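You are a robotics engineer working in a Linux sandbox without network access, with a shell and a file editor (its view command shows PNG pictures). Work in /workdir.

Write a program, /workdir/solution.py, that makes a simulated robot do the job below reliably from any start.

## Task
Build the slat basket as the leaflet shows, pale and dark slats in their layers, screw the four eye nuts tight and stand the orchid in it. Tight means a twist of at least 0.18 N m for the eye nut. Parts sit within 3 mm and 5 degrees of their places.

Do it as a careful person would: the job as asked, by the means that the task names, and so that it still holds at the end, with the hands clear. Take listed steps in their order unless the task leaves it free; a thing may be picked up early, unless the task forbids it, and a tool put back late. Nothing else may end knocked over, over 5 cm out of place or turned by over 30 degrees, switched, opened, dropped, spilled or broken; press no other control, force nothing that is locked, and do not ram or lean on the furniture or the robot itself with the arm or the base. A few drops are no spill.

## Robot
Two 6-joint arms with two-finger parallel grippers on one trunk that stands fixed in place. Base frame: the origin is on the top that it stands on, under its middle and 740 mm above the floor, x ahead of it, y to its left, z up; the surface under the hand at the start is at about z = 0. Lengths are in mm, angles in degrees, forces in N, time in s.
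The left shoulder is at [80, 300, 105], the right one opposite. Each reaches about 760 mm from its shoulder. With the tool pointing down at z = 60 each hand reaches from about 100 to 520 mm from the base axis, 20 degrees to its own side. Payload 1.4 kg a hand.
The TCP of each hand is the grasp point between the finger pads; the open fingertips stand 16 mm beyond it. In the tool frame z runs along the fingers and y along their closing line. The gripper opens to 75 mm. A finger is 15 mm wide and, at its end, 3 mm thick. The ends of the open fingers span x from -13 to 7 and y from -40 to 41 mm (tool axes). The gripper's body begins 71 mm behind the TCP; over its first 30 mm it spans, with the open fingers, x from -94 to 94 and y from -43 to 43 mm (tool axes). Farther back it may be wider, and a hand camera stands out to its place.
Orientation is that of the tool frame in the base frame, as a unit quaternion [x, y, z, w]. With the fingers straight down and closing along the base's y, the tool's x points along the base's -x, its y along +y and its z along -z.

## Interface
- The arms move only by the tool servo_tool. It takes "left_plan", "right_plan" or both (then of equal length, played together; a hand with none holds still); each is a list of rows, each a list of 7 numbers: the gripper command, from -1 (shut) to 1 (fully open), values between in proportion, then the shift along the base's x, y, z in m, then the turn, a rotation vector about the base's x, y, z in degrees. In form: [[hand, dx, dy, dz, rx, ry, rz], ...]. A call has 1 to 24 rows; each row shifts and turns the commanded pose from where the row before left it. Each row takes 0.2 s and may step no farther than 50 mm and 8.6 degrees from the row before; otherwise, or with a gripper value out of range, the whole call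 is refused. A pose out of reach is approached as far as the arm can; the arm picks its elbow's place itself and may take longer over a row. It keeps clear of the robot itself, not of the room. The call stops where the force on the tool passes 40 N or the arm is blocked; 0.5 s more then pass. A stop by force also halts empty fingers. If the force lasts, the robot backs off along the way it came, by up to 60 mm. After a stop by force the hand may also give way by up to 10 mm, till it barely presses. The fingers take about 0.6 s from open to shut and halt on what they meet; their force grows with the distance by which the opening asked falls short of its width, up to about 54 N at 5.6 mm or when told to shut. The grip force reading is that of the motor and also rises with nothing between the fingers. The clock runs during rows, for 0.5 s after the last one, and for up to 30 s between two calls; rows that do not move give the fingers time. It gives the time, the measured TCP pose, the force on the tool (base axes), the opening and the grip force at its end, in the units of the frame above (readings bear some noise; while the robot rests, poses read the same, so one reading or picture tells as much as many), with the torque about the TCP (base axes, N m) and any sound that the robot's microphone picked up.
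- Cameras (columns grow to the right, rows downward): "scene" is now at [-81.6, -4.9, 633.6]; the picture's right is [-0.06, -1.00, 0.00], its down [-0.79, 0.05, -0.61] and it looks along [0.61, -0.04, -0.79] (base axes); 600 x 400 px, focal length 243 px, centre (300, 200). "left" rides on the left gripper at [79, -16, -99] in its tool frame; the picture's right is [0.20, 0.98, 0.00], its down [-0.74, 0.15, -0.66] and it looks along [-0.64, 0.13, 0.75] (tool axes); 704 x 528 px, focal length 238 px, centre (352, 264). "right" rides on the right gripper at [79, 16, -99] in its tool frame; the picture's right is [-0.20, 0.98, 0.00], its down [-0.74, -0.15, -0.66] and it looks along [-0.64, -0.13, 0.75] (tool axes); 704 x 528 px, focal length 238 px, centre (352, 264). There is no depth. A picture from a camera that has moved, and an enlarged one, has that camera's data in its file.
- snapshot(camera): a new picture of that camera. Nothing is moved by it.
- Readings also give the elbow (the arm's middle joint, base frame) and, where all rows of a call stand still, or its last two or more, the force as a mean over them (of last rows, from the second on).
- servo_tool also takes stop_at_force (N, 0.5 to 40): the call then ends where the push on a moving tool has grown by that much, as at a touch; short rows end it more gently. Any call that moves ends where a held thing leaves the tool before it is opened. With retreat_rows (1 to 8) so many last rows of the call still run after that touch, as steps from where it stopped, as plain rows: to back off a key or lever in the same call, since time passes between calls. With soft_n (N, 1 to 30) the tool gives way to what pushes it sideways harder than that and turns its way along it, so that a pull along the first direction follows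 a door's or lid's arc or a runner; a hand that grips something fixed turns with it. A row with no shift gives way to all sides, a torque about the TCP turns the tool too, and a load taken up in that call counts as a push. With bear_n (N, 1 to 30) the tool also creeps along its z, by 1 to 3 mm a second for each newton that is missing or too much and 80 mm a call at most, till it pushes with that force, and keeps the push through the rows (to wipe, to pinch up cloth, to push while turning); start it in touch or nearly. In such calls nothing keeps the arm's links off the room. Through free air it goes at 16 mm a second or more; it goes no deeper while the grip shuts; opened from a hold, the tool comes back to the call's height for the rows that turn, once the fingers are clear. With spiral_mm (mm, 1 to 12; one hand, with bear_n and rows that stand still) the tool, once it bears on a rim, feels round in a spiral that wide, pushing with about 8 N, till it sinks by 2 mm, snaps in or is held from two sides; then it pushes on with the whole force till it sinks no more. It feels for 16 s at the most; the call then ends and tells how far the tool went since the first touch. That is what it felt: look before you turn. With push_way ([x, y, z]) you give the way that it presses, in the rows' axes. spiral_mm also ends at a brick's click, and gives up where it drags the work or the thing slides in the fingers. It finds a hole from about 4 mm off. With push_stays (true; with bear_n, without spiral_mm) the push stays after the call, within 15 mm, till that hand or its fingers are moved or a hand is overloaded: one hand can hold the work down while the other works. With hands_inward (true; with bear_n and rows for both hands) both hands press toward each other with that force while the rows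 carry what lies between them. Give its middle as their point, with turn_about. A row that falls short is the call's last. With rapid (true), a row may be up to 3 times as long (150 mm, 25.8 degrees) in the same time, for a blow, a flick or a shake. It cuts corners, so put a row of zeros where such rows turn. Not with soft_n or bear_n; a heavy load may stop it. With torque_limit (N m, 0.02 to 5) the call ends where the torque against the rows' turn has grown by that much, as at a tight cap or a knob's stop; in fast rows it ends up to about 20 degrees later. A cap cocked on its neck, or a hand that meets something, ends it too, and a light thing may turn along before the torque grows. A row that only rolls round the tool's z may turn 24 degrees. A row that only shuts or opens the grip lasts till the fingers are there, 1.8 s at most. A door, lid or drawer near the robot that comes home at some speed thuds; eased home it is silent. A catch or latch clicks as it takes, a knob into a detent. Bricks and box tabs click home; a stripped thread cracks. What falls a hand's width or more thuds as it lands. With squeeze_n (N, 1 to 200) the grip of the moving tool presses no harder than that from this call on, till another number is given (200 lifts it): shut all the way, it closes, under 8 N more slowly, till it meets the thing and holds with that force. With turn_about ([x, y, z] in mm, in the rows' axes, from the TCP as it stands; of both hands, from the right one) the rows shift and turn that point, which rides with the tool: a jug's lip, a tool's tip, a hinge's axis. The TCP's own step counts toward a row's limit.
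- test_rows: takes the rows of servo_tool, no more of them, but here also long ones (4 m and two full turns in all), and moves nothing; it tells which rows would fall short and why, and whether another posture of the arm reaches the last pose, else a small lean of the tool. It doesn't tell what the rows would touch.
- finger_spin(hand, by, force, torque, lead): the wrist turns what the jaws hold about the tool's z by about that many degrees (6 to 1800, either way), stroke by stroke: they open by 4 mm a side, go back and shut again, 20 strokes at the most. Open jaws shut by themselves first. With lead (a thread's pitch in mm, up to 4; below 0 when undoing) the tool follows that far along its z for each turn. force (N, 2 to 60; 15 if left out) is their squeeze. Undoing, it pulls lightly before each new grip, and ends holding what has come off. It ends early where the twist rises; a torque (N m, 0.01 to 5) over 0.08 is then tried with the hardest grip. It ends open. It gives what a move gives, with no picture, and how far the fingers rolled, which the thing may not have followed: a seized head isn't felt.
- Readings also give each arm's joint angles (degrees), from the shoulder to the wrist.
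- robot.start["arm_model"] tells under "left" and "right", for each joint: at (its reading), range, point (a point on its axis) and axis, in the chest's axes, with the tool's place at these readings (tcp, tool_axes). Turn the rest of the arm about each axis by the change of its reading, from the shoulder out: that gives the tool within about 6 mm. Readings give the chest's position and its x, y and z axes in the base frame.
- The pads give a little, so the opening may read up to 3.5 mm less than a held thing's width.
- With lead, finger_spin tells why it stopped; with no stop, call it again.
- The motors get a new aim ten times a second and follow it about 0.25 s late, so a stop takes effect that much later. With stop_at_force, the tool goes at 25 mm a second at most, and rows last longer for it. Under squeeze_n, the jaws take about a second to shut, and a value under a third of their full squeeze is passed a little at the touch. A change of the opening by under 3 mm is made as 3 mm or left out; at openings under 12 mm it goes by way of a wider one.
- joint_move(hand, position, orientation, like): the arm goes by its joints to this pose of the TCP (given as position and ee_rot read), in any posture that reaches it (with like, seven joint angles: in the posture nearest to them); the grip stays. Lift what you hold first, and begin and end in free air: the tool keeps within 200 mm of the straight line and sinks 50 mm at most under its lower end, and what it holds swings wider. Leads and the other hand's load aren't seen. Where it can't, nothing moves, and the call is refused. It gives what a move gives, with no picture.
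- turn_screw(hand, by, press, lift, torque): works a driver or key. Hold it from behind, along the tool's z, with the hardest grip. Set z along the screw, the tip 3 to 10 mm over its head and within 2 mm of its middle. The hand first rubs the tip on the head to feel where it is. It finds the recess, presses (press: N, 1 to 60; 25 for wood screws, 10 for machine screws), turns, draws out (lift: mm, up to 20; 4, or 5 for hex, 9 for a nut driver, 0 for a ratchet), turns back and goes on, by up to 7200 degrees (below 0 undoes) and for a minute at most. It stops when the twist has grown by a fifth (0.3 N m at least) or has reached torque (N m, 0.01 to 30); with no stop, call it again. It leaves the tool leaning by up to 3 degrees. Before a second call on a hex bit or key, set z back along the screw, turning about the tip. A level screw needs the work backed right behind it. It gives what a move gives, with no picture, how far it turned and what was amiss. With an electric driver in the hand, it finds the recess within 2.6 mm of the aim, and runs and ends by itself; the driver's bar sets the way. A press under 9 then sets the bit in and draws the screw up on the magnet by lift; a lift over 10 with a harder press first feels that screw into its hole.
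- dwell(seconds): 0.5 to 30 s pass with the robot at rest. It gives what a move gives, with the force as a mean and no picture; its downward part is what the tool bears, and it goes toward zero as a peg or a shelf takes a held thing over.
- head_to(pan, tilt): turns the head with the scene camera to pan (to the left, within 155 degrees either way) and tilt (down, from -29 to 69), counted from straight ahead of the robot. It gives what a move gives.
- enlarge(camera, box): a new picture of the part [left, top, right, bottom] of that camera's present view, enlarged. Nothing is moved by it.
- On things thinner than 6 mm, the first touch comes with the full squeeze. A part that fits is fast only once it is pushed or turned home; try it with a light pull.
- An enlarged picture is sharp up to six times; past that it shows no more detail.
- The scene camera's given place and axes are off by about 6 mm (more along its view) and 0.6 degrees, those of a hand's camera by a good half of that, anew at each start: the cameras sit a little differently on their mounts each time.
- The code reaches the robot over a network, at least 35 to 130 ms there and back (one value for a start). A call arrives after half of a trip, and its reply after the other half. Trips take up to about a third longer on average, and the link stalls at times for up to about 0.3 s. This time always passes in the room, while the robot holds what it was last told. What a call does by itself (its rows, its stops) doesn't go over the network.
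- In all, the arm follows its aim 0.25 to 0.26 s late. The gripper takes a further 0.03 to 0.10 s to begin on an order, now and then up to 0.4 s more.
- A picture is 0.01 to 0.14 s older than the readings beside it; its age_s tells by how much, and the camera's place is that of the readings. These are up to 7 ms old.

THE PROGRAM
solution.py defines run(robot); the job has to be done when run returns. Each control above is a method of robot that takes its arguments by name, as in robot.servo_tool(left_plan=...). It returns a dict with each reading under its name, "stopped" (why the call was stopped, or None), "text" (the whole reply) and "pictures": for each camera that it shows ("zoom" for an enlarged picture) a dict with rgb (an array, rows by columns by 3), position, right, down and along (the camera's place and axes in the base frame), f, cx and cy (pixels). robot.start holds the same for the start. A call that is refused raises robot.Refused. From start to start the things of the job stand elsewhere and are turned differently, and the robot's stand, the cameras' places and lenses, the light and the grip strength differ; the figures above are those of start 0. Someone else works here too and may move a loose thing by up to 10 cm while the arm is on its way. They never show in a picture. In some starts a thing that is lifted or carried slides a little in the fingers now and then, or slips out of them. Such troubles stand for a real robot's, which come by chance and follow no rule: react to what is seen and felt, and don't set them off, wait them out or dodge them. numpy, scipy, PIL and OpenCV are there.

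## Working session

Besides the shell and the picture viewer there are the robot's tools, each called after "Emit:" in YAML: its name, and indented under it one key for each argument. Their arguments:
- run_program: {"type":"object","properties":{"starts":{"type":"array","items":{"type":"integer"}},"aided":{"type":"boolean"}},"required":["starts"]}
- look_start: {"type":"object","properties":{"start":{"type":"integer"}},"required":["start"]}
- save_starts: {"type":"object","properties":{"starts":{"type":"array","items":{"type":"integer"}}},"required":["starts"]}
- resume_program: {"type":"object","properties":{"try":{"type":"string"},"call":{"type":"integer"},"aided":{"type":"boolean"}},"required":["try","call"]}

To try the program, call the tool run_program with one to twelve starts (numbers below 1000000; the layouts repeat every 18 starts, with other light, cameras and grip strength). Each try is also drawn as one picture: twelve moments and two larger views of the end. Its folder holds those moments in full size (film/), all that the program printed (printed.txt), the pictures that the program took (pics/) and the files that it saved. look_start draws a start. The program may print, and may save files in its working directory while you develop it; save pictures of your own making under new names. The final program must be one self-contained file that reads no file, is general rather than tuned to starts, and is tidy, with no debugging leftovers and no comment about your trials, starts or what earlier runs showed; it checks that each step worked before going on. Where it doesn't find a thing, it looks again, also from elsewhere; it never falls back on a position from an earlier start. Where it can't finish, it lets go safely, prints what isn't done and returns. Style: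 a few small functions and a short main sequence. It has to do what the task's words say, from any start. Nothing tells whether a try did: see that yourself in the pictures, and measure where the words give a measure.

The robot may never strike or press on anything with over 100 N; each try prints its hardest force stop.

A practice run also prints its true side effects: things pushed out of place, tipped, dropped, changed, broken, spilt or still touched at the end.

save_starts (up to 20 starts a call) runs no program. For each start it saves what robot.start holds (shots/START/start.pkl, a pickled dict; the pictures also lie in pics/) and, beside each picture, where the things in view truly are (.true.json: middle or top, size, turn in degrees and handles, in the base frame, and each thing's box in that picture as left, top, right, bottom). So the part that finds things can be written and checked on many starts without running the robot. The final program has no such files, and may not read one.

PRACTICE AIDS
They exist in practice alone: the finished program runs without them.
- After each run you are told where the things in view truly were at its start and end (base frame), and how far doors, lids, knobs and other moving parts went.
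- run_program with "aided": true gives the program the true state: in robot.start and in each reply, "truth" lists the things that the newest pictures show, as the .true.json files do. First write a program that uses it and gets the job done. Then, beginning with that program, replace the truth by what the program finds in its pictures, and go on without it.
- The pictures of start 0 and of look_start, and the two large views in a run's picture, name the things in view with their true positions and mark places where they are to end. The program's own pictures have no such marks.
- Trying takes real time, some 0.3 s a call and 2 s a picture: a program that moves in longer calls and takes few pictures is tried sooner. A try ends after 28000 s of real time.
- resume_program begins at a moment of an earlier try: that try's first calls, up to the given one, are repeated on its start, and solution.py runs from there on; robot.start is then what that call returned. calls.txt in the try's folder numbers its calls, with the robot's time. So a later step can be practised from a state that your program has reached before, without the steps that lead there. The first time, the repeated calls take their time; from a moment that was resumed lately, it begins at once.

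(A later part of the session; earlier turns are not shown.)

```bash
cd /workdir/dev && ls -la . src st && wc -l src/*.py && cat mk.py go.py s.sh ed.py
```

```text
.:
total 284
drwxr-xr-x 4 agent agent   4096 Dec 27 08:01 .
drwxr-xr-x 7 agent agent   4096 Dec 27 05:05 ..
-rw-r--r-- 1 agent agent   1945 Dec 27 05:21 armfit.py
-rw-r--r-- 1 agent agent   2627 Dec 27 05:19 ba.py
-rw-r--r-- 1 agent agent   1895 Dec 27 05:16 base.py
-rw-r--r-- 1 agent agent    982 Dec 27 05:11 data.py
-rw-r--r-- 1 agent agent   3884 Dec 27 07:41 devlib.py
-rw-r--r-- 1 agent agent    925 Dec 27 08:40 e.py
-rw-r--r-- 1 agent agent   1658 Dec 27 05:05 e1.py
-rw-r--r-- 1 agent agent   2120 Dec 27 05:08 e2.py
-rw-r--r-- 1 agent agent   1287 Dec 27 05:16 e3.py
-rw-r--r-- 1 agent agent    646 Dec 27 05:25 e4.py
-rw-r--r-- 1 agent agent    384 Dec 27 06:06 ed.py
-rw-r--r-- 1 agent agent  34649 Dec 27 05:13 fits.pkl
-rw-r--r-- 1 agent agent 110852 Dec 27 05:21 fits2.pkl
-rw-r--r-- 1 agent agent    655 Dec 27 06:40 go.py
-rw-r--r-- 1 agent agent   1365 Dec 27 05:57 gt.py
-rw-r--r-- 1 agent agent   1436 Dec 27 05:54 gt2.py
-rw-r--r-- 1 agent agent   1121 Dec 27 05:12 jig.py
-rw-r--r-- 1 agent agent   2519 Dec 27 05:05 kin.py
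-rw-r--r-- 1 agent agent    633 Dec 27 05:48 m1.py
-rw-r--r-- 1 agent agent    692 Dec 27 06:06 maps.py
-rw-r--r-- 1 agent agent    701 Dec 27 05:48 mk.py
-rw-r--r-- 1 agent agent    537 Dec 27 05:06 mont.py
-rw-r--r-- 1 agent agent    733 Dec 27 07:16 nutlib.txt
-rw-r--r-- 1 agent agent   3432 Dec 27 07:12 off.py
-rw-r--r-- 1 agent agent    296 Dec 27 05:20 p.npy
-rw-r--r-- 1 agent agent    913 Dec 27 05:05 rec.py
-rwxr-xr-x 1 agent agent    174 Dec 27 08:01 s.sh
drwxr-xr-x 2 agent agent   4096 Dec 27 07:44 src
drwxr-xr-x 2 agent agent   4096 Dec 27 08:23 st
-rw-r--r-- 1 agent agent    651 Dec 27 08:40 t.py
-rw-r--r-- 1 agent agent    993 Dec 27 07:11 t2.py
-rw-r--r-- 1 agent agent   9582 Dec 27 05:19 vis.py

src:
total 112
drwxr-xr-x 2 agent agent  4096 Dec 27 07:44 .
drwxr-xr-x 4 agent agent  4096 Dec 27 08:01 ..
-rw-r--r-- 1 agent agent  7034 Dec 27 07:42 10_geometry.py
-rw-r--r-- 1 agent agent 12008 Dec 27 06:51 20_vision.py
-rw-r--r-- 1 agent agent 10643 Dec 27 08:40 30_things.py
-rw-r--r-- 1 agent agent 13213 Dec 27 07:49 40_arm.py
-rw-r--r-- 1 agent agent 10623 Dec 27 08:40 50_site.py
-rw-r--r-- 1 agent agent  6384 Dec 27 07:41 60_survey.py
-rw-r--r-- 1 agent agent 14685 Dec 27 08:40 70_handling.py
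-rw-r--r-- 1 agent agent  4297 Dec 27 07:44 80_basket.py
-rw-r--r-- 1 agent agent  7021 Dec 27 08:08 82_nuts.py
-rw-r--r-- 1 agent agent   788 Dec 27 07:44 85_orchid.py

st:
total 4288
drwxr-xr-x 2 agent agent   4096 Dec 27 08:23 .
drwxr-xr-x 4 agent agent   4096 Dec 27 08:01 ..
-rw-r--r-- 1 agent agent 552818 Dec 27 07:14 above_486.pkl
-rw-r--r-- 1 agent agent 552770 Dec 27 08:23 nuts3_915.pkl
-rw-r--r-- 1 agent agent 553009 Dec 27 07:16 over_504.pkl
-rw-r--r-- 1 agent agent 553123 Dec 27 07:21 seated_596.pkl
-rw-r--r-- 1 agent agent 552800 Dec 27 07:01 stack0_462.pkl
-rw-r--r-- 1 agent agent 554013 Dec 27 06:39 state_start0_0.pkl
-rw-r--r-- 1 agent agent 494836 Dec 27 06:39 state_start7_0.pkl
-rw-r--r-- 1 agent agent 553128 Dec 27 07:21 stroke_589.pkl
  206 src/10_geometry.py
  239 src/20_vision.py
  206 src/30_things.py
  267 src/40_arm.py
  208 src/50_site.py
  125 src/60_survey.py
  298 src/70_handling.py
   82 src/80_basket.py
  138 src/82_nuts.py
   19 src/85_orchid.py
 1788 total
"""mk.py [main.py | --final | --lib]: build solution.py"""
import sys,glob,re,os
here=os.path.dirname(os.path.abspath(__file__))
def source(with_main=True):
    return ''.join(open(f).read() for f in sorted(glob.glob(here+'/src/*.py')) if with_main or 'main' not in f)
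def lib(): return source(False)+open(here+'/devlib.py').read()
if __name__=='__main__':
    a=sys.argv[1] if len(sys.argv)>1 else ''
    if a=='--final': s=''.join(l for l in source().splitlines(True) if not l.rstrip().endswith('#DBG'))
    else: s=source()+open(here+'/devlib.py').read()+(open(a).read() if a else '')
    compile(s,'solution.py','exec');open('/workdir/solution.py','w').write(s);print(len(s.splitlines()),'lines')
"""go.py STATE CALL < body : dev build that resumes from a saved state"""
import sys,glob,textwrap,mk,os
st=glob.glob(sys.argv[1]);assert len(st)==1,st;st=os.path.abspath(st[0]);n=int(sys.argv[2]) if len(sys.argv)>2 else int(st.split('_')[-1][:-4])
s=mk.source()+open(mk.here+'/devlib.py').read()+f'''
def run(robot):
    robot = DEV.wrap(robot); DEV.n = {n}; site = DEV.load(robot, {st!r}); L, R = site.arms
    try:
{textwrap.indent(sys.stdin.read(),8*' ')}
    except Exception:
        say(traceback.format_exc()); print(traceback.format_exc()[-400:])
'''
compile(s,'solution.py','exec');open('/workdir/solution.py','w').write(s);print('resume at',n)
#!/bin/bash
# s.sh RUN [pattern to drop]
cut -c1-${W:-200} /workdir/runs/$(printf %03d $((10#$1)))_start${S:-*}/say.txt | grep -Ev "${2:-arrive|settle| sight|stroke.*False}"
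def sub(f,a,b):
    f='/workdir/dev/'+f; s=open(f).read(); assert s.count(a)==1,(f,a,s.count(a)); open(f,'w').write(s.replace(a,b))
def span(f,a,b,new):
    "replace from the start of a to the start of b (or the end)"
    f='/workdir/dev/'+f; s=open(f).read(); assert s.count(a)==1,(f,a,s.count(a)); i=s.index(a); j=s.index(b,i+1) if b else len(s); open(f,'w').write(s[:i]+new+s[j:])
```

```bash
cd /workdir/dev && cat src/00*.py src/10_geometry.py src/20_vision.py 2>/dev/null
```

```text
"""Builds the slat basket, screws its eye nuts tight and stands the orchid in it.

Lengths are in mm. Poses are 4 x 4 matrices, in the base frame unless told otherwise.
"""
import copy
import itertools

import cv2
import numpy as np
from scipy.spatial.transform import Rotation as Rot


class Mishap(Exception):
    """A step that did not work."""


# ---------------------------------------------------------------- geometry

AXES, DEG = np.eye(3), np.pi / 180


def rx(a):
    c, s = np.cos(a), np.sin(a)
    return np.array([[1, 0, 0], [0, c, -s], [0, s, c]])


def ry(a):
    c, s = np.cos(a), np.sin(a)
    return np.array([[c, 0, s], [0, 1, 0], [-s, 0, c]])


def rz(a):
    c, s = np.cos(a), np.sin(a)
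    return np.array([[c, -s, 0], [s, c, 0], [0, 0, 1]])


def pose(R=AXES, p=(0, 0, 0)):
    T = np.eye(4)
    T[:3, :3], T[:3, 3] = R, p
    return T


def shift(x=0.0, y=0.0, z=0.0):
    return pose(p=(x, y, z))


def level(x, y, z, yaw):
    return pose(rz(yaw), (x, y, z))


def inv(T):
    return pose(T[:3, :3].T, -T[:3, :3].T @ T[:3, 3])


def apply(T, P):
    return np.asarray(P, float) @ T[:3, :3].T + T[:3, 3]


def nudge(d):
    """The pose of a shift d[:3] and a rotation vector d[3:]."""
    return pose(Rot.from_rotvec(d[3:]).as_matrix(), d[:3])


def twist(T):
    return np.r_[T[:3, 3], Rot.from_matrix(T[:3, :3]).as_rotvec()]


def heading(T):
    return np.arctan2(T[1, 0], T[0, 0])


def apart(A, B):
    return np.linalg.norm(A[:3, 3] - B[:3, 3])


def turned(A, B):
    return np.linalg.norm(twist(inv(A) @ B)[3:])


def between(A, B, share):
    """The pose at this share of the straight way from A to B."""
    return A @ nudge(share * twist(inv(A) @ B))


def unit(v):
    return v / (np.linalg.norm(v, axis=-1, keepdims=True) + 1e-9)


def grid(*ranges):
    return np.array(list(itertools.product(*ranges)), float)


def circle(radius, z=0.0, count=24):
    a = np.arange(count) * 2 * np.pi / count
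    return np.c_[radius * np.cos(a), radius * np.sin(a), np.full(count, z)]


def corners(box):
    """The corners of a box given as middle and half size."""
    return box[:3] + box[3:6] * grid(*3 * [(-1, 1)])


def spread(mm, degrees):
    """The information of a pose that is known this well along and about each axis."""
    return np.diag(np.r_[np.ones(3) * mm, np.ones(3) * degrees * DEG] ** -2.0)


# ---------------------------------------------------------------- the arms' build

SIDE = {"left": 1.0, "right": -1.0}
FOOT = {hand: np.array([60.0, 300.0 * side, 105.0]) for hand, side in SIDE.items()}
UPPER, FORE, WRIST, HAND, CRANK, FORE_BEND = 264.0, 252.3, 74.0, 166.3, 44.0, 13.76 * DEG
LOW = np.array([-148.0, -88.0, 2.0, -88.0, 2.0, -118.0]) * DEG
HIGH = np.array([173.0, 118.0, 175.0, 88.0, 178.0, 118.0]) * DEG
OPEN, TIP = 75.0, 16.0
FINGER = np.array([[16, -4, 6.5, 3], [6, -12.5, 7, 5], [-12, -25, 7.5, 11], [-39, -45, 8, 22], [-58, -85, 8, 27],
                   [-70, -85, 8, 23]])  # cuts through a finger: z, least x, most x, thickness
PALM = np.array([[-37, 0, -82, 57, 43, 19], [-44, 0, -115, 33, 33, 14]], float)


def chain(hand, q):
    """The places and axes of the six joints, and the tool's pose, at the joint angles q."""
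    s, R = SIDE[hand], rz(-SIDE[hand] * q[0])
    shoulder = FOOT[hand] + 20.0 * R[:, 0]
    elbow = shoulder + UPPER * (R @ ry(q[1]))[:, 2]
    wrist = elbow + FORE * (R @ ry(q[1] + q[2] - FORE_BEND))[:, 2]
    W = R @ ry(q[1] + q[2] + q[3])
    H = W @ rx(-s * (q[4] - np.pi / 2)) @ rz(-s * q[5])
    knuckle = wrist + WRIST * W[:, 2]
    places = np.array([FOOT[hand], shoulder, elbow, wrist, knuckle, knuckle])
    axes = np.array([-s * AXES[2], R[:, 1], R[:, 1], R[:, 1], -s * W[:, 0], -s * H[:, 2]])
    return places, axes, pose(H, knuckle + H @ [CRANK, 0, HAND])


def fk(hand, q):
    return chain(hand, q)[2]


def ik(hand, T):
    """The joint angles for a tool pose; beyond the links' length the elbow comes out straight."""
    s = SIDE[hand]
    knuckle = T[:3, 3] - T[:3, :3] @ [CRANK, 0, HAND] - FOOT[hand]
    azimuth = np.arctan2(knuckle[1], knuckle[0])
    R = rz(-azimuth) @ T[:3, :3]
    pitch = np.arctan2(R[0, 2], R[2, 2]) % (2 * np.pi)
    r, z = np.hypot(*knuckle[:2]) - 20.0 - WRIST * np.sin(pitch), knuckle[2] - WRIST * np.cos(pitch)
    bend = np.arccos(np.clip((r * r + z * z - UPPER ** 2 - FORE ** 2) / (2 * UPPER * FORE), -1, 1))
    lift = np.arctan2(r, z) - np.arctan2(FORE * np.sin(bend), UPPER + FORE * np.cos(bend))
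    return np.array([-s * azimuth, lift, bend + FORE_BEND, pitch - lift - bend - FORE_BEND,
                     np.pi / 2 + s * np.arcsin(np.clip(R[1, 2], -1, 1)), -s * np.arctan2(R[1, 0], R[1, 1])])


def leeway(q):
    """Degrees left to the nearest joint limit or to a nearly straight elbow."""
    return min((q - LOW).min(), (HIGH - q).min(), q[2] - FORE_BEND - 0.25) / DEG


def weight_torques(hand, q):
    """What the links' weight puts on each joint, in N m."""
    places, axes, T = chain(hand, q)
    middles = np.array([places[1:3].mean(0), places[2:4].mean(0), places[3], places[4], apply(T, [-35, 0, -95])])
    borne = np.array([1.4, 1.0, 0.4, 0.4, 0.7]) * (np.arange(6)[:, None] <= [1, 2, 2, 3, 5])
    lever = borne @ middles - borne.sum(1, keepdims=True) * places
    return -9.81e-3 * (axes[:, 0] * lever[:, 1] - axes[:, 1] * lever[:, 0])


def pointing(yaw, tilt, lean=0.0):
    """The tool's axes with the fingers tilted from straight down toward this yaw (degrees)."""
    return rz(yaw * DEG) @ ry((180 - tilt) * DEG) @ rx(lean * DEG)


def finger_cut(z, count):
    """Points round the cut at z through the finger on the +y side, with shut jaws."""
    least, most, thick = (np.interp(-z, -FINGER[:, 0], FINGER[:, k]) for k in (1, 2, 3))
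    return grid(np.linspace(least, most, count), (0, thick), [z])


def both_fingers(points, opening):
    one = points + np.eye(points.shape[1])[1] * opening / 2
    return one, one * (1 - 2 * np.eye(points.shape[1])[1])


def hand_hulls(opening):
    """The gripper as convex parts in the tool's frame."""
    parts = [np.r_[finger_cut(a, 2), finger_cut(b, 2)] for a, b in zip(FINGER[:, 0], FINGER[1:, 0])]
    return [f for part in parts for f in both_fingers(part, opening)] + [corners(box) for box in PALM]


def balls(points, radius):
    return np.c_[points, np.full(len(points), radius)]


FINGER_BALLS = balls(np.concatenate([finger_cut(z, 3 + int(16 - z) // 9) for z in (16, 12, 7, 1, *range(-6, -71, -8))]), 0)
PALM_BALLS = np.r_[balls(grid(np.linspace(-86, 6, 8), np.linspace(-35, 35, 6), (-79, -93)), 9),
                   balls(grid([-44], [0], (-115, -140, -165)), 36)]


def hand_balls(hand, opening):
    """The gripper, its camera and the camera's boom as balls in the tool's frame."""
    lens = [79, -16 * SIDE[hand], -101]
    return np.r_[(*both_fingers(FINGER_BALLS, opening), PALM_BALLS, balls(np.linspace([-14, 0, -125], lens, 12), 8),
                  balls([lens], 17))]


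def link_balls(places):
    return balls(np.concatenate([np.linspace(a, b, 6) for a, b in zip(places[1:4], places[2:5])]), 48)


# ---------------------------------------------------------------- pictures

TABLE, PALE, DARK, GREY, LEAF, BLACK, ANY = range(7)
HUES = np.array([[0.0, 0.0], [0.29, 0.22], [0.45, 0.15], [0.11, -0.12], [-0.2, 0.6]], np.float32)


def chroma(rgb, blur=0.8):
    light = np.log(cv2.GaussianBlur(rgb.astype(np.float32), (0, 0), blur) + 4)
    return light[..., :2] - light[..., 1:]


def table_hue(rgb):
    """The hue of the table, which is the greenest large thing under a hand."""
    hue = chroma(rgb, 1.5)[:220].reshape(-1, 2)
    return np.median(hue[hue[:, 0] < np.percentile(hue[:, 0], 30) + 0.04], axis=0)


def given_pose(picture):
    axes = Rot.from_matrix(np.array([picture["right"], picture["down"], picture["along"]]).T)
    return pose(axes.as_matrix(), picture["position"])


def pixels(image, uv):
    flat = uv.reshape(-1, uv.shape[-2], 2).astype(np.float32)
    out = cv2.remap(image, flat[..., 0], flat[..., 1], cv2.INTER_LINEAR, borderMode=cv2.BORDER_REPLICATE)
    return out.reshape(uv.shape[:-1] + image.shape[2:])


class Lens:
    """A camera at its pose, and the parts of its picture that are hidden."""

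    def __init__(self, picture, camera):
        self.f, self.centre = picture["f"], np.array([picture["cx"], picture["cy"]]) - 0.5
        self.pose, self.hidden = camera, np.zeros(picture["rgb"].shape[:2], np.uint8)

    def project(self, P):
        return self.f * P[..., :2] / np.maximum(P[..., 2:], 1.0) + self.centre

    def spots(self, P):
        """Where points of the base frame lie in the picture."""
        return self.project(apply(inv(self.pose), P))

    def rays(self, uv):
        return np.concatenate([(uv - self.centre) / self.f, np.ones_like(uv[..., :1])], -1)

    def ground(self, uv, z):
        """Where the rays of these pixels come down to the height z."""
        rays = self.rays(np.asarray(uv, float)) @ self.pose[:3, :3].T
        return self.pose[:3, 3] + rays * (z - self.pose[2, 3]) / np.minimum(rays[..., 2:], -1e-3)

    def shows(self, uv, border=3):
        h, w = self.hidden.shape
        u, v = np.moveaxis(np.round(np.clip(uv, -1, 9999)).astype(int), -1, 0)
        inside = (u >= border) & (v >= border) & (u < w - border) & (v < h - border)
        return inside & (self.hidden[v.clip(0, h - 1), u.clip(0, w - 1)] == 0)

    def hide(self, points, margin=1.0):
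        """Leave out what the hull of these points covers, widened by a margin (mm)."""
        P = apply(inv(self.pose), points)
        P = P[P[:, 2] > 5]
        if len(P) > 2:
            hull = cv2.convexHull(np.clip(self.project(P), -9999, 9999).astype(np.int32))
            cv2.fillConvexPoly(self.hidden, hull, 1)
            cv2.polylines(self.hidden, [hull], True, 1, int(min(2 * margin * self.f / P[:, 2].mean(), 200)) + 3)


class View(Lens):
    """A picture, with each pixel's likeness to the table, the two woods, grey things, leaves and black mesh."""

    def __init__(self, picture, camera, tint):
        super().__init__(picture, camera)
        self.rgb = picture["rgb"].astype(np.float32)
        hue = chroma(self.rgb) - tint
        far = np.stack([((hue[..., 0] - a) / 0.06) ** 2 + ((hue[..., 1] - b) / 0.09) ** 2 for a, b in HUES])
        like = np.exp(-0.5 * np.minimum(far - far.min(0), 40)).astype(np.float32)
        like, light = like / like.sum(0), self.rgb.mean(-1)
        table = np.median(np.append(light[like[TABLE] > 0.7], 90))
        mesh = cv2.GaussianBlur(cv2.morphologyEx(light, cv2.MORPH_OPEN, np.ones((5, 5))), (0, 0), 0.8) / table
        red = np.clip((self.rgb[..., 0] - self.rgb[..., 1]) / table / 0.08 - 0.5, 0, 1)
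        self.like = np.dstack([*like, np.clip((0.62 - mesh) / 0.17, 0, 1) * (1 - red)]).astype(np.float32)

    def lens(self):
        """The view without its picture, which takes much room."""
        lens = Lens({"f": self.f, "cx": 0, "cy": 0, "rgb": self.rgb}, self.pose)
        lens.centre, lens.hidden = self.centre, self.hidden
        return lens

    def tone(self, tone, uv):
        return pixels(self.like[..., tone], uv)


# ---------------------------------------------------------------- outlines
# A rim is a point on a body's outline, the outline's direction there and the way out of the body.

BEVEL = 1.0


def first_hit(boxes, eye, rays):
    """For each ray, the run to the first box (rows: middle, half size, tone) and that box's tone."""
    rays = np.where(np.abs(rays) < 1e-9, 1e-9, rays)[:, None]
    a, b = (boxes[:, :3] - boxes[:, 3:6] - eye) / rays, (boxes[:, :3] + boxes[:, 3:6] - eye) / rays
    near, far = np.minimum(a, b).max(-1), np.maximum(a, b).min(-1)
    near = np.where((near < far) & (far > 0), near, np.inf)
    run = near.min(1)
    return run, np.where(np.isfinite(run), boxes[near.argmin(1), 6], TABLE).astype(int)


def rounded(core, way, hint, radius, eye):
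    """The rims where the line of sight grazes a round edge about these core points."""
    out = unit(np.cross(way, core - eye))
    out = out * np.where((out * hint).sum(-1, keepdims=True) < 0, -1, 1)
    return np.stack([core + radius * out, np.broadcast_to(way, core.shape), out], 1)


def box_rims(box, eye, step, thin):
    """A box's outline, but for the edges behind a face that is seen under a thinner angle than this."""
    middle, half = box[:3], box[3:6] - BEVEL
    beyond = {(axis, sign): sign * (eye[axis] - middle[axis]) - half[axis] for axis in range(3) for sign in (-1, 1)}
    out, far = [np.zeros((0, 3, 3))], np.linalg.norm(eye - middle)
    for (axis, i, j), si, sj in itertools.product(itertools.permutations(range(3)), (-1, 1), (-1, 1)):
        if beyond[i, si] > 0 >= beyond[j, sj] and (j != 2 or 2 * half[j] * beyond[i, si] > thin * far ** 2):
            t = np.linspace(1.5 - half[axis], half[axis] - 1.5, max(3, int(2 * half[axis] / step)))
            corner = si * AXES[i] + sj * AXES[j]
            out.append(rounded(middle + corner * half + t[:, None] * AXES[axis], AXES[axis], corner, BEVEL, eye))
    return np.concatenate(out)


def cone_rims(foot, top, radii, eye, count):
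    """The two sides of an upright cylinder or slim cone."""
    core, side = np.linspace(foot, top, count), np.cross(AXES[2], np.subtract(foot, eye))
    return np.concatenate([rounded(core, AXES[2], s * side, np.linspace(*radii, count)[:, None], eye) for s in (-1, 1)])


def end_rims(radius, z, up, eye, count=36):
    """The round edge of a body's upper (up = 1) or lower (-1) end, where it is part of the outline."""
    out, core = circle(1, 0, count), circle(radius, z, count)
    keep = (((eye - core) * out).sum(1) > 0) != (up * (eye[2] - z) > 0)
    return rounded(core, np.cross(AXES[2], out), out + up * AXES[2], 0, eye)[keep]


def normals(view, X, rims):
    """Rims of a body at X (camera frame): their places, their pixels and their outward ways in the picture."""
    P = apply(X, rims[:, 0])
    uv = view.project(P)
    along, outward = (view.project(P + 0.1 * rims[:, k] @ X[:3, :3].T) - uv for k in (1, 2))
    n = unit(along[:, ::-1] * [1, -1])
    return P, uv, n * np.sign((n * outward).sum(1, keepdims=True))


def outline(view, X, boxes, posts=(), step=4.0, first=0):
    """The visible rims of boxes (from the first on) and grey posts at X, with the tones inside and outside of them."""
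    eye = inv(X)[:3, 3]
    parts = [(box_rims(box, eye, step, 4.0 / view.f), box[6]) for box in boxes[first:]]
    parts += [(cone_rims(foot, top, (radius, radius), eye, 7), GREY) for foot, top, radius in posts]
    rims = np.concatenate([r for r, _ in parts])
    inner = np.concatenate([np.full(len(r), tone, int) for r, tone in parts])
    P, uv, n = normals(view, X, rims)
    keep = (P[:, 2] > 20) & view.shows(uv) & (first_hit(boxes, eye, rims[:, 0] + 0.6 * rims[:, 2] - eye)[0] > 0.99)
    outer = [first_hit(boxes, eye, view.rays(uv + (s + 0.5 * view.f / P[:, 2:]) * n) @ X[:3, :3])[1] for s in (0.5, 3.0)]
    keep &= (outer[0] == outer[1]) & (outer[0] != inner)
    return rims[keep], inner[keep], outer[0][keep]


def plain_outline(view, X, rims, tone):
    keep = view.shows(view.project(apply(X, rims[:, 0])))
    return rims[keep], np.full(keep.sum(), tone), np.full(keep.sum(), ANY)


def contrast(view, uv, n, inner, outer, offsets):
    """How well each rim's two tones meet at these offsets along its normal, from 0 to 1."""
    def tones(steps):
        return sum(pixels(view.like, uv[:, None] + (offsets + s)[:, None] * n[:, None]) for s in steps) / len(steps)

    within, beyond, rows = tones((-1.2, -2.4)), tones((1.2, 2.4)), np.arange(len(uv))
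    other = np.where(outer[:, None] == ANY, 1 - beyond[rows, :, inner], beyond[rows, :, np.minimum(outer, GREY)])
    return within[rows, :, inner] * other


def match(view, uv, n, inner, outer, reach):
    """The offset of the picture's edge from each rim, and a weight for it."""
    offsets, near = np.arange(-reach, reach + 0.01, 0.5), np.arange(-2.5, 2.51, 0.25)
    good = contrast(view, uv, n, inner, outer, offsets)
    rough = offsets[(good * np.exp(-0.5 * (offsets / reach) ** 2)).argmax(1)]
    line = uv[:, None] + (rough[:, None] + near)[..., None] * n[:, None]
    change = pixels(view.rgb, line + 0.7 * n[:, None]) - pixels(view.rgb, line - 0.7 * n[:, None])
    wood_on_table = ((outer == TABLE) & (inner != GREY))[:, None]
    slope = np.where(wood_on_table, change[..., 1] - change[..., 0], np.linalg.norm(change, axis=-1))
    slope = np.maximum(slope - 0.55 * slope.max(1, keepdims=True), 0) + 1e-9
    offset = rough + (slope * near).sum(1) / slope.sum(1)
    return offset, good.max(1) * (good.max(1) > 0.25) * view.shows(uv + offset[:, None] * n)


class Fit:
    """A body moved from a guess till its edges lie on the picture's.

    prior is the information on the guess in the body's frame. Gives the pose, the information
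    that the picture added, the number of rims in view and the share of them that was found."""

    def __init__(self, view, guess, edges, prior, reaches=(8, 4, 2)):
        start = X = inv(view.pose) @ guess
        self.gained, self.share, self.count = np.zeros((6, 6)), 0.0, 0
        for reach in reaches:
            rims, inner, outer = edges(view, X)
            if len(rims) < 8:
                self.share = 0.0
                break
            _, uv, n = normals(view, X, rims)
            offset, weight = match(view, uv, n, inner, outer, reach)
            for scale in reach * np.array([0.7, 0.4, 0.3, 0.3]):
                P = apply(X, rims[:, 0])
                miss = offset + ((uv - view.project(P)) * n).sum(1)
                g = view.f / P[:, 2:] * np.c_[n, -(n * P[:, :2]).sum(1) / P[:, 2]] @ X[:3, :3]
                J, w = np.c_[g, np.cross(rims[:, 0], g)], weight / (1 + (miss / scale) ** 2) ** 2
                self.gained = J.T @ (w[:, None] * J)
                X = X @ nudge(np.linalg.solve(self.gained + prior, J.T @ (w * miss) - prior @ twist(inv(start) @ X)))
            self.share, self.count = np.mean((weight > 0) & (np.abs(miss) < 0.75 * reach)), len(rims)
        self.seen, self.pose = X, view.pose @ X


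def best_fit(view, guesses, edges, prior, reaches=(8, 4, 2)):
    return max((Fit(view, guess, edges, prior, reaches) for guess in guesses), key=lambda fit: fit.share)


def slide(view, guess, edges, reach):
    """Swing a body about the camera by up to reach pixels, to where its outline falls best on the picture."""
    X = inv(view.pose) @ guess
    rims, inner, outer = edges(view, X)
    if len(rims) < 8:
        return guess
    some = slice(None, None, len(rims) // 250 + 1)
    _, uv, n = normals(view, X, rims[some])
    moves, rows = grid(*2 * [np.arange(-reach, reach + 1, 2.0)]), np.arange(len(uv))
    soft = cv2.GaussianBlur(view.like, (0, 0), 1.5)
    own = pixels(soft, (uv - 3 * n)[:, None] + moves)[rows, :, inner[some]]
    other = pixels(soft, (uv + 3 * n)[:, None] + moves)[rows, :, np.minimum(outer[some], GREY)]
    a, b = unit(view.rays(uv.mean(0) + np.array([[0, 0], moves[(own * other).sum(0).argmax()]])))
    return view.pose @ nudge(np.r_[0, 0, 0, np.cross(a, b)]) @ X
```

```bash
cd /workdir/dev && cat src/30_things.py
```

```text
# ---------------------------------------------------------------- the things of the job

SLAT = np.array([0, 0, 0, 80.1, 8.85, 7.0])
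BOARD_TOP, ROD_PLACE, ROD_TOP, ROD_RADIUS, PITCH_OF_LAYERS = 7.8, 62.0, 128.8, 2.8, 14.0
FLOOR_TOP = BOARD_TOP + 2 * PITCH_OF_LAYERS
RODS = grid((-ROD_PLACE, ROD_PLACE), (-ROD_PLACE, ROD_PLACE), [ROD_TOP])
JIG_BOXES = np.array(
    [[0, 0, BOARD_TOP / 2, 108.1, 108.1, BOARD_TOP / 2, PALE]]
    + [[a * 79.7, b * 63.1, BOARD_TOP + 6, 7, 18.1, 6, PALE] for a in (-1, 1) for b in (-1, 1)]
    + [[a * 63.3, b * 88.2, BOARD_TOP + 6, 23.3, 7, 6, PALE] for a in (-1, 1) for b in (-1, 1)]
    + [[a * ROD_PLACE, 0, BOARD_TOP + 7, 8.8, 80.2, 7, DARK] for a in (-1, 1)]
    + [[0, b * 27, FLOOR_TOP - 7, 70.5, 6.6, 7, DARK] for b in (-1, 0, 1)])
BASE_BOXES_FROM = 9
THREADS = [(rod - [0, 0, 16], rod - [0, 0, 2], ROD_RADIUS) for rod in RODS]
RING, TUBE, COLLAR, COLLAR_TOP, NUT_FOOT = 11.0, 3.0, 9.0, -15.0, -25.0  # heights from the ring's middle
POT_FOOT, POT_WAIST, POT_RIM, POT_HEIGHT, ORCHID_HEIGHT = 21.0, 22.5, 26.0, 73.0, 146.0


def nut_distance(P):
    """How far points in an eye nut's frame lie outside of it."""
    x, y, z = np.moveaxis(P, -1, 0)
    ring = np.hypot(np.hypot(x, z) - RING, y) - TUBE
    side = np.hypot(x, y) - COLLAR + np.maximum(z - COLLAR_TOP, 0)
    return np.minimum(ring, np.maximum(side, np.maximum(NUT_FOOT - z, z - COLLAR_TOP - 3.5)))


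def pot_edges(view, X):
    eye = inv(X)[:3, 3]
    return plain_outline(view, X, np.r_[cone_rims((0, 0, 2), (0, 0, 52), (POT_FOOT, POT_WAIST), eye, 16),
                                        end_rims(POT_FOOT, 0, -1, eye)], BLACK)


def collar_edges(view, X):
    """The upper rim of a nut's collar, but for the part behind the ring."""
    out = circle(1, 0, 60)
    out = out[out[:, :2] @ unit(inv(X)[:2, 3]) > -0.5]
    return plain_outline(view, X, np.stack([COLLAR * out + [0, 0, COLLAR_TOP], np.cross(AXES[2], out), out], 1), GREY)


class Kind:
    """A sort of loose thing in one pose of rest; inside are points on it at rest, outside points on the bench round it."""

    def __init__(self, name, tone, edges, box, rest, inside, outside):
        self.name, self.tone, self.edges, self.box, self.rest = name, tone, edges, np.array(box, float), rest
        self.inside, self.outside = inside, outside
        self.skin = self.box[:3] + grid(*(np.linspace(-half, half, 2 + int(half / 4)) for half in self.box[3:]))

    def likeness(self, view, P):
        uv = view.spots(P)
        return np.where(view.shows(uv), view.tone(self.tone, uv), 0.4).astype(np.float32)

    def closely(self, view, T):
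        """The pose from a close view, in which even the bench's height may be found a little off."""
        return T


class Outlined(Kind):
    """A kind that is found by its outline, after moves (along, across, yaw) have been tried from a likely spot."""

    def __init__(self, moves, *rest):
        super().__init__(*rest)
        self.moves = moves

    def find(self, view, spot):
        """The resting pose near this spot that agrees best with the picture, and how well."""
        along, across, yaw = self.moves.T[..., None]

        def likeness(P):
            flat = spot[0] + 1j * spot[1] + np.exp(1j * yaw) * (P[:, 0] + along + 1j * (P[:, 1] + across))
            return self.likeness(view, np.dstack([flat.real, flat.imag, np.broadcast_to(P[:, 2], flat.shape)])).mean(1)

        scores = likeness(self.inside) - likeness(self.outside)
        along, across, yaw = self.moves[scores.argmax()]
        guess = level(spot[0], spot[1], 0, yaw) @ shift(along, across) @ self.rest
        if scores.max() < 0.45:
            return guess, 0.0
        reach = np.clip(4 * view.f / apart(view.pose, guess), 3, 16)
        fit = Fit(view, guess, self.edges, resting(guess), (reach, reach, max(reach / 2, 2), 2))
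        return fit.pose, scores.max() * fit.share * (fit.share > 0.5)

    def closely(self, view, T):
        return Fit(view, T, self.edges, resting(T, height=3.0), (6, 4, 3, 2)).pose


def nut_votes(T, eye, P):
    """For the rays through the points P: where a nut at T looks grey (+) and where what lies round it shows (-).

    What faces the bench mirrors it and tells nothing."""
    P = apply(inv(T), P)
    rays = unit(P - apply(inv(T), eye))
    along = (P[..., None, :] + np.arange(-21, 22, 1.4)[:, None] * rays[..., None, :]).astype(np.float32)
    gaps = nut_distance(along)
    hit = np.take_along_axis(along, (gaps < 0).argmax(-1)[..., None, None], -2)
    normal = unit(nut_distance(hit + 0.3 * AXES) - nut_distance(hit - 0.3 * AXES))
    upward = (rays - 2 * (rays * normal).sum(-1, keepdims=True) * normal) @ T[2, :3] > -0.2
    grey, around = (gaps.min(-1) < 0) & upward, (gaps.min(-1) > 0) & (gaps.min(-1) < 5)
    return (grey / max(grey.sum(), 1) - 1.5 * around / around.sum()).astype(np.float32)


class Nuts(Kind):
    def find(self, view, spot):
        """The resting pose near this spot that agrees best with the picture, and how well."""
        middle = apply(self.rest, self.box[:3])
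        starts = [shift(*(view.ground(view.spots(spot), middle[2] + above) - middle)[:2]) @ self.rest for above in (0, 12)]
        T, score = max((self.match(view, T, 3.0, 8, range(0, 360, 30)) for T in starts), key=lambda found: found[1])
        for least, cell, reach, turns in ((0.27, 2.5, 3, range(0, 360, 15)), (0.38, 1.0, 4, range(-12, 13, 4))):
            T, score = self.match(view, T, cell, reach, turns) if score > least else (T, 0.0)
        return T, score * (score > 0.44)

    def match(self, view, T, cell, reach, turns):
        """Try these turns about the vertical and shifts by up to reach cells across the line of sight."""
        eye, middle = view.pose[:3, 3], apply(T, self.box[:3])
        side = unit(np.cross(middle - eye, AXES[2]))
        ways, count = cell * np.array([side, unit(np.cross(middle - eye, side))]), int(24 / cell) + reach
        P = middle + np.dstack(np.mgrid[-count:count + 1, -count:count + 1]) @ ways
        poses = [level(*middle, turn * DEG) @ shift(*-middle) @ T for turn in turns]
        patch, window = self.likeness(view, P), P[reach:-reach, reach:-reach]
        scores = np.array([cv2.matchTemplate(patch, nut_votes(X, eye, window), cv2.TM_CCORR) for X in poses])
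        weights = scores - scores.max() + 0.02
        near = np.argwhere(weights > 0)
        near = near[np.abs(near - np.unravel_index(scores.argmax(), scores.shape)).max(1) <= 2]
        k, *place = np.average(near, 0, weights[tuple(near.T)])
        moved = view.ground(view.spots(middle + (np.array(place) - reach) @ ways), middle[2])
        return level(*moved, np.interp(k, range(len(turns)), turns) * DEG) @ shift(*-middle) @ T, scores.max()


def slat_kind(name, tone):
    beside = np.r_[grid(range(-60, 61, 24), (-21, 21), [7]), grid((-96, -91, 91, 96), [0], [7])]
    return Outlined(grid(range(-72, 73, 6), (-4, 0, 4), np.arange(0, 180, 3) * DEG),
                    name, tone, lambda view, X: outline(view, X, np.r_[SLAT, tone][None], step=2.5),
                    SLAT, shift(z=7), grid(np.linspace(-76, 76, 10), (-5, 5), [7]), beside)


SLATS = {PALE: slat_kind("pale slat", PALE), DARK: slat_kind("dark slat", DARK)}
NUT_BOX, NUT_PARTS = [0, 0, -5.5, 14, 9, 19.5], ([0, 0, 0, 14, 4.5, 14], [0, 0, -19, 9, 9, 6])
NUT = Nuts("eye nut", GREY, collar_edges, NUT_BOX, pose(ry(-102 * DEG) @ rz(90 * DEG), (0, 0, 5.3)),
           np.r_[circle(RING, 6, 10), grid((15, 20), (-3, 3), [15])], circle(27, 0, 12) + [5, 0, 0])
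UPRIGHT_NUT = Nuts("eye nut", GREY, collar_edges, NUT_BOX, shift(z=-NUT_FOOT),
                   circle(RING, 0, 10)[:, [0, 2, 1]] - [0, 0, NUT_FOOT], circle(27, 0, 12))
ORCHID = Outlined(grid(range(-60, 61, 3), range(-60, 61, 3), [0]),
                  "orchid", BLACK, pot_edges, [0, 0, ORCHID_HEIGHT / 2, 36, 36, ORCHID_HEIGHT / 2], pose(),
                  np.concatenate([circle(17, z, 6) for z in (3, 15, 30, 45)]),
                  np.concatenate([circle(r, z, 12) for r, z in ((28, 0), (36, 0), (33, 30))]))

STOCK = {"pale slat": 8, "dark slat": 6, "eye nut": 4, "orchid": 1}
AS_SUPPLIED = (*SLATS.values(), NUT, ORCHID)
KINDS = (*AS_SUPPLIED, UPRIGHT_NUT)


class Thing:
    def __init__(self, kind, T, score=1.0):
        self.kind, self.pose, self.score, self.failures = kind, T, score, 0

    def covers(self, point, margin):
        return (np.abs(apply(inv(self.pose), point) - self.kind.box[:3]) < self.kind.box[3:] + margin).all()

    def clashes(self, other):
        line = np.linspace(-1, 1, 9)[:, None] * AXES[0] * (other.kind.box[3] - 5) + other.kind.box[:3]
        return any(self.covers(point, 3) for point in apply(other.pose, line))


def merged(things):
    """The things without those that clash with one that was seen better."""
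    kept = []
    for thing in sorted(things, key=lambda t: -t.score):
        if not any(other.clashes(thing) or thing.clashes(other) for other in kept):
            kept.append(thing)
    return kept


def likely_spots(view, tone, centre, radius, cell=3.0):
    """Places on the table where this tone stands out from its surroundings, the clearest first."""
    steps = np.arange(-radius, radius + 1, cell)
    P = np.dstack([*np.meshgrid(centre[0] + steps, centre[1] + steps), np.full((len(steps),) * 2, 7.0)])
    uv = view.spots(P)
    shown = view.shows(uv) & (np.linalg.norm(P - view.pose[:3, 3], axis=-1) < 2.4 * view.pose[2, 3])
    like = np.where(shown, view.tone(tone, uv), 0).astype(np.float32)
    peak = cv2.GaussianBlur(like, (0, 0), 7 / cell) - cv2.GaussianBlur(like, (0, 0), 35 / cell)
    tops = (peak > 0.25) & (peak == cv2.dilate(peak, np.ones((11, 11))))
    return P[tops][np.argsort(-peak[tops])]


def resting(T, height=1.2):
    """The information, in a thing's own frame, that it rests on the table near the pose T."""
    axes = np.kron(np.eye(2), T[:3, :3])
    return axes.T @ spread([8, 8, height], [0.3, 0.3, 8]) @ axes


def on_the_bench(view, kind, T):
    """Whether the bench shows round a thing, as it does not round a drawing of it."""
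    uv = view.spots(apply(T @ inv(kind.rest), kind.outside * [1.2, 1.2, 0]))
    return view.shows(uv) @ (view.tone(TABLE, uv) - 0.25) > 0


def sightings(view, kind, centre, radius):
    """The things of one kind that a view shows on the table round this centre."""
    found = []
    for spot in likely_spots(view, kind.tone, centre, radius)[:40]:
        if any(thing.covers(spot, 12) for thing in found):
            continue
        T, score = kind.find(view, spot)
        if score > 0 and on_the_bench(view, kind, T):
            found.append(Thing(kind, T, score))
    return found
```

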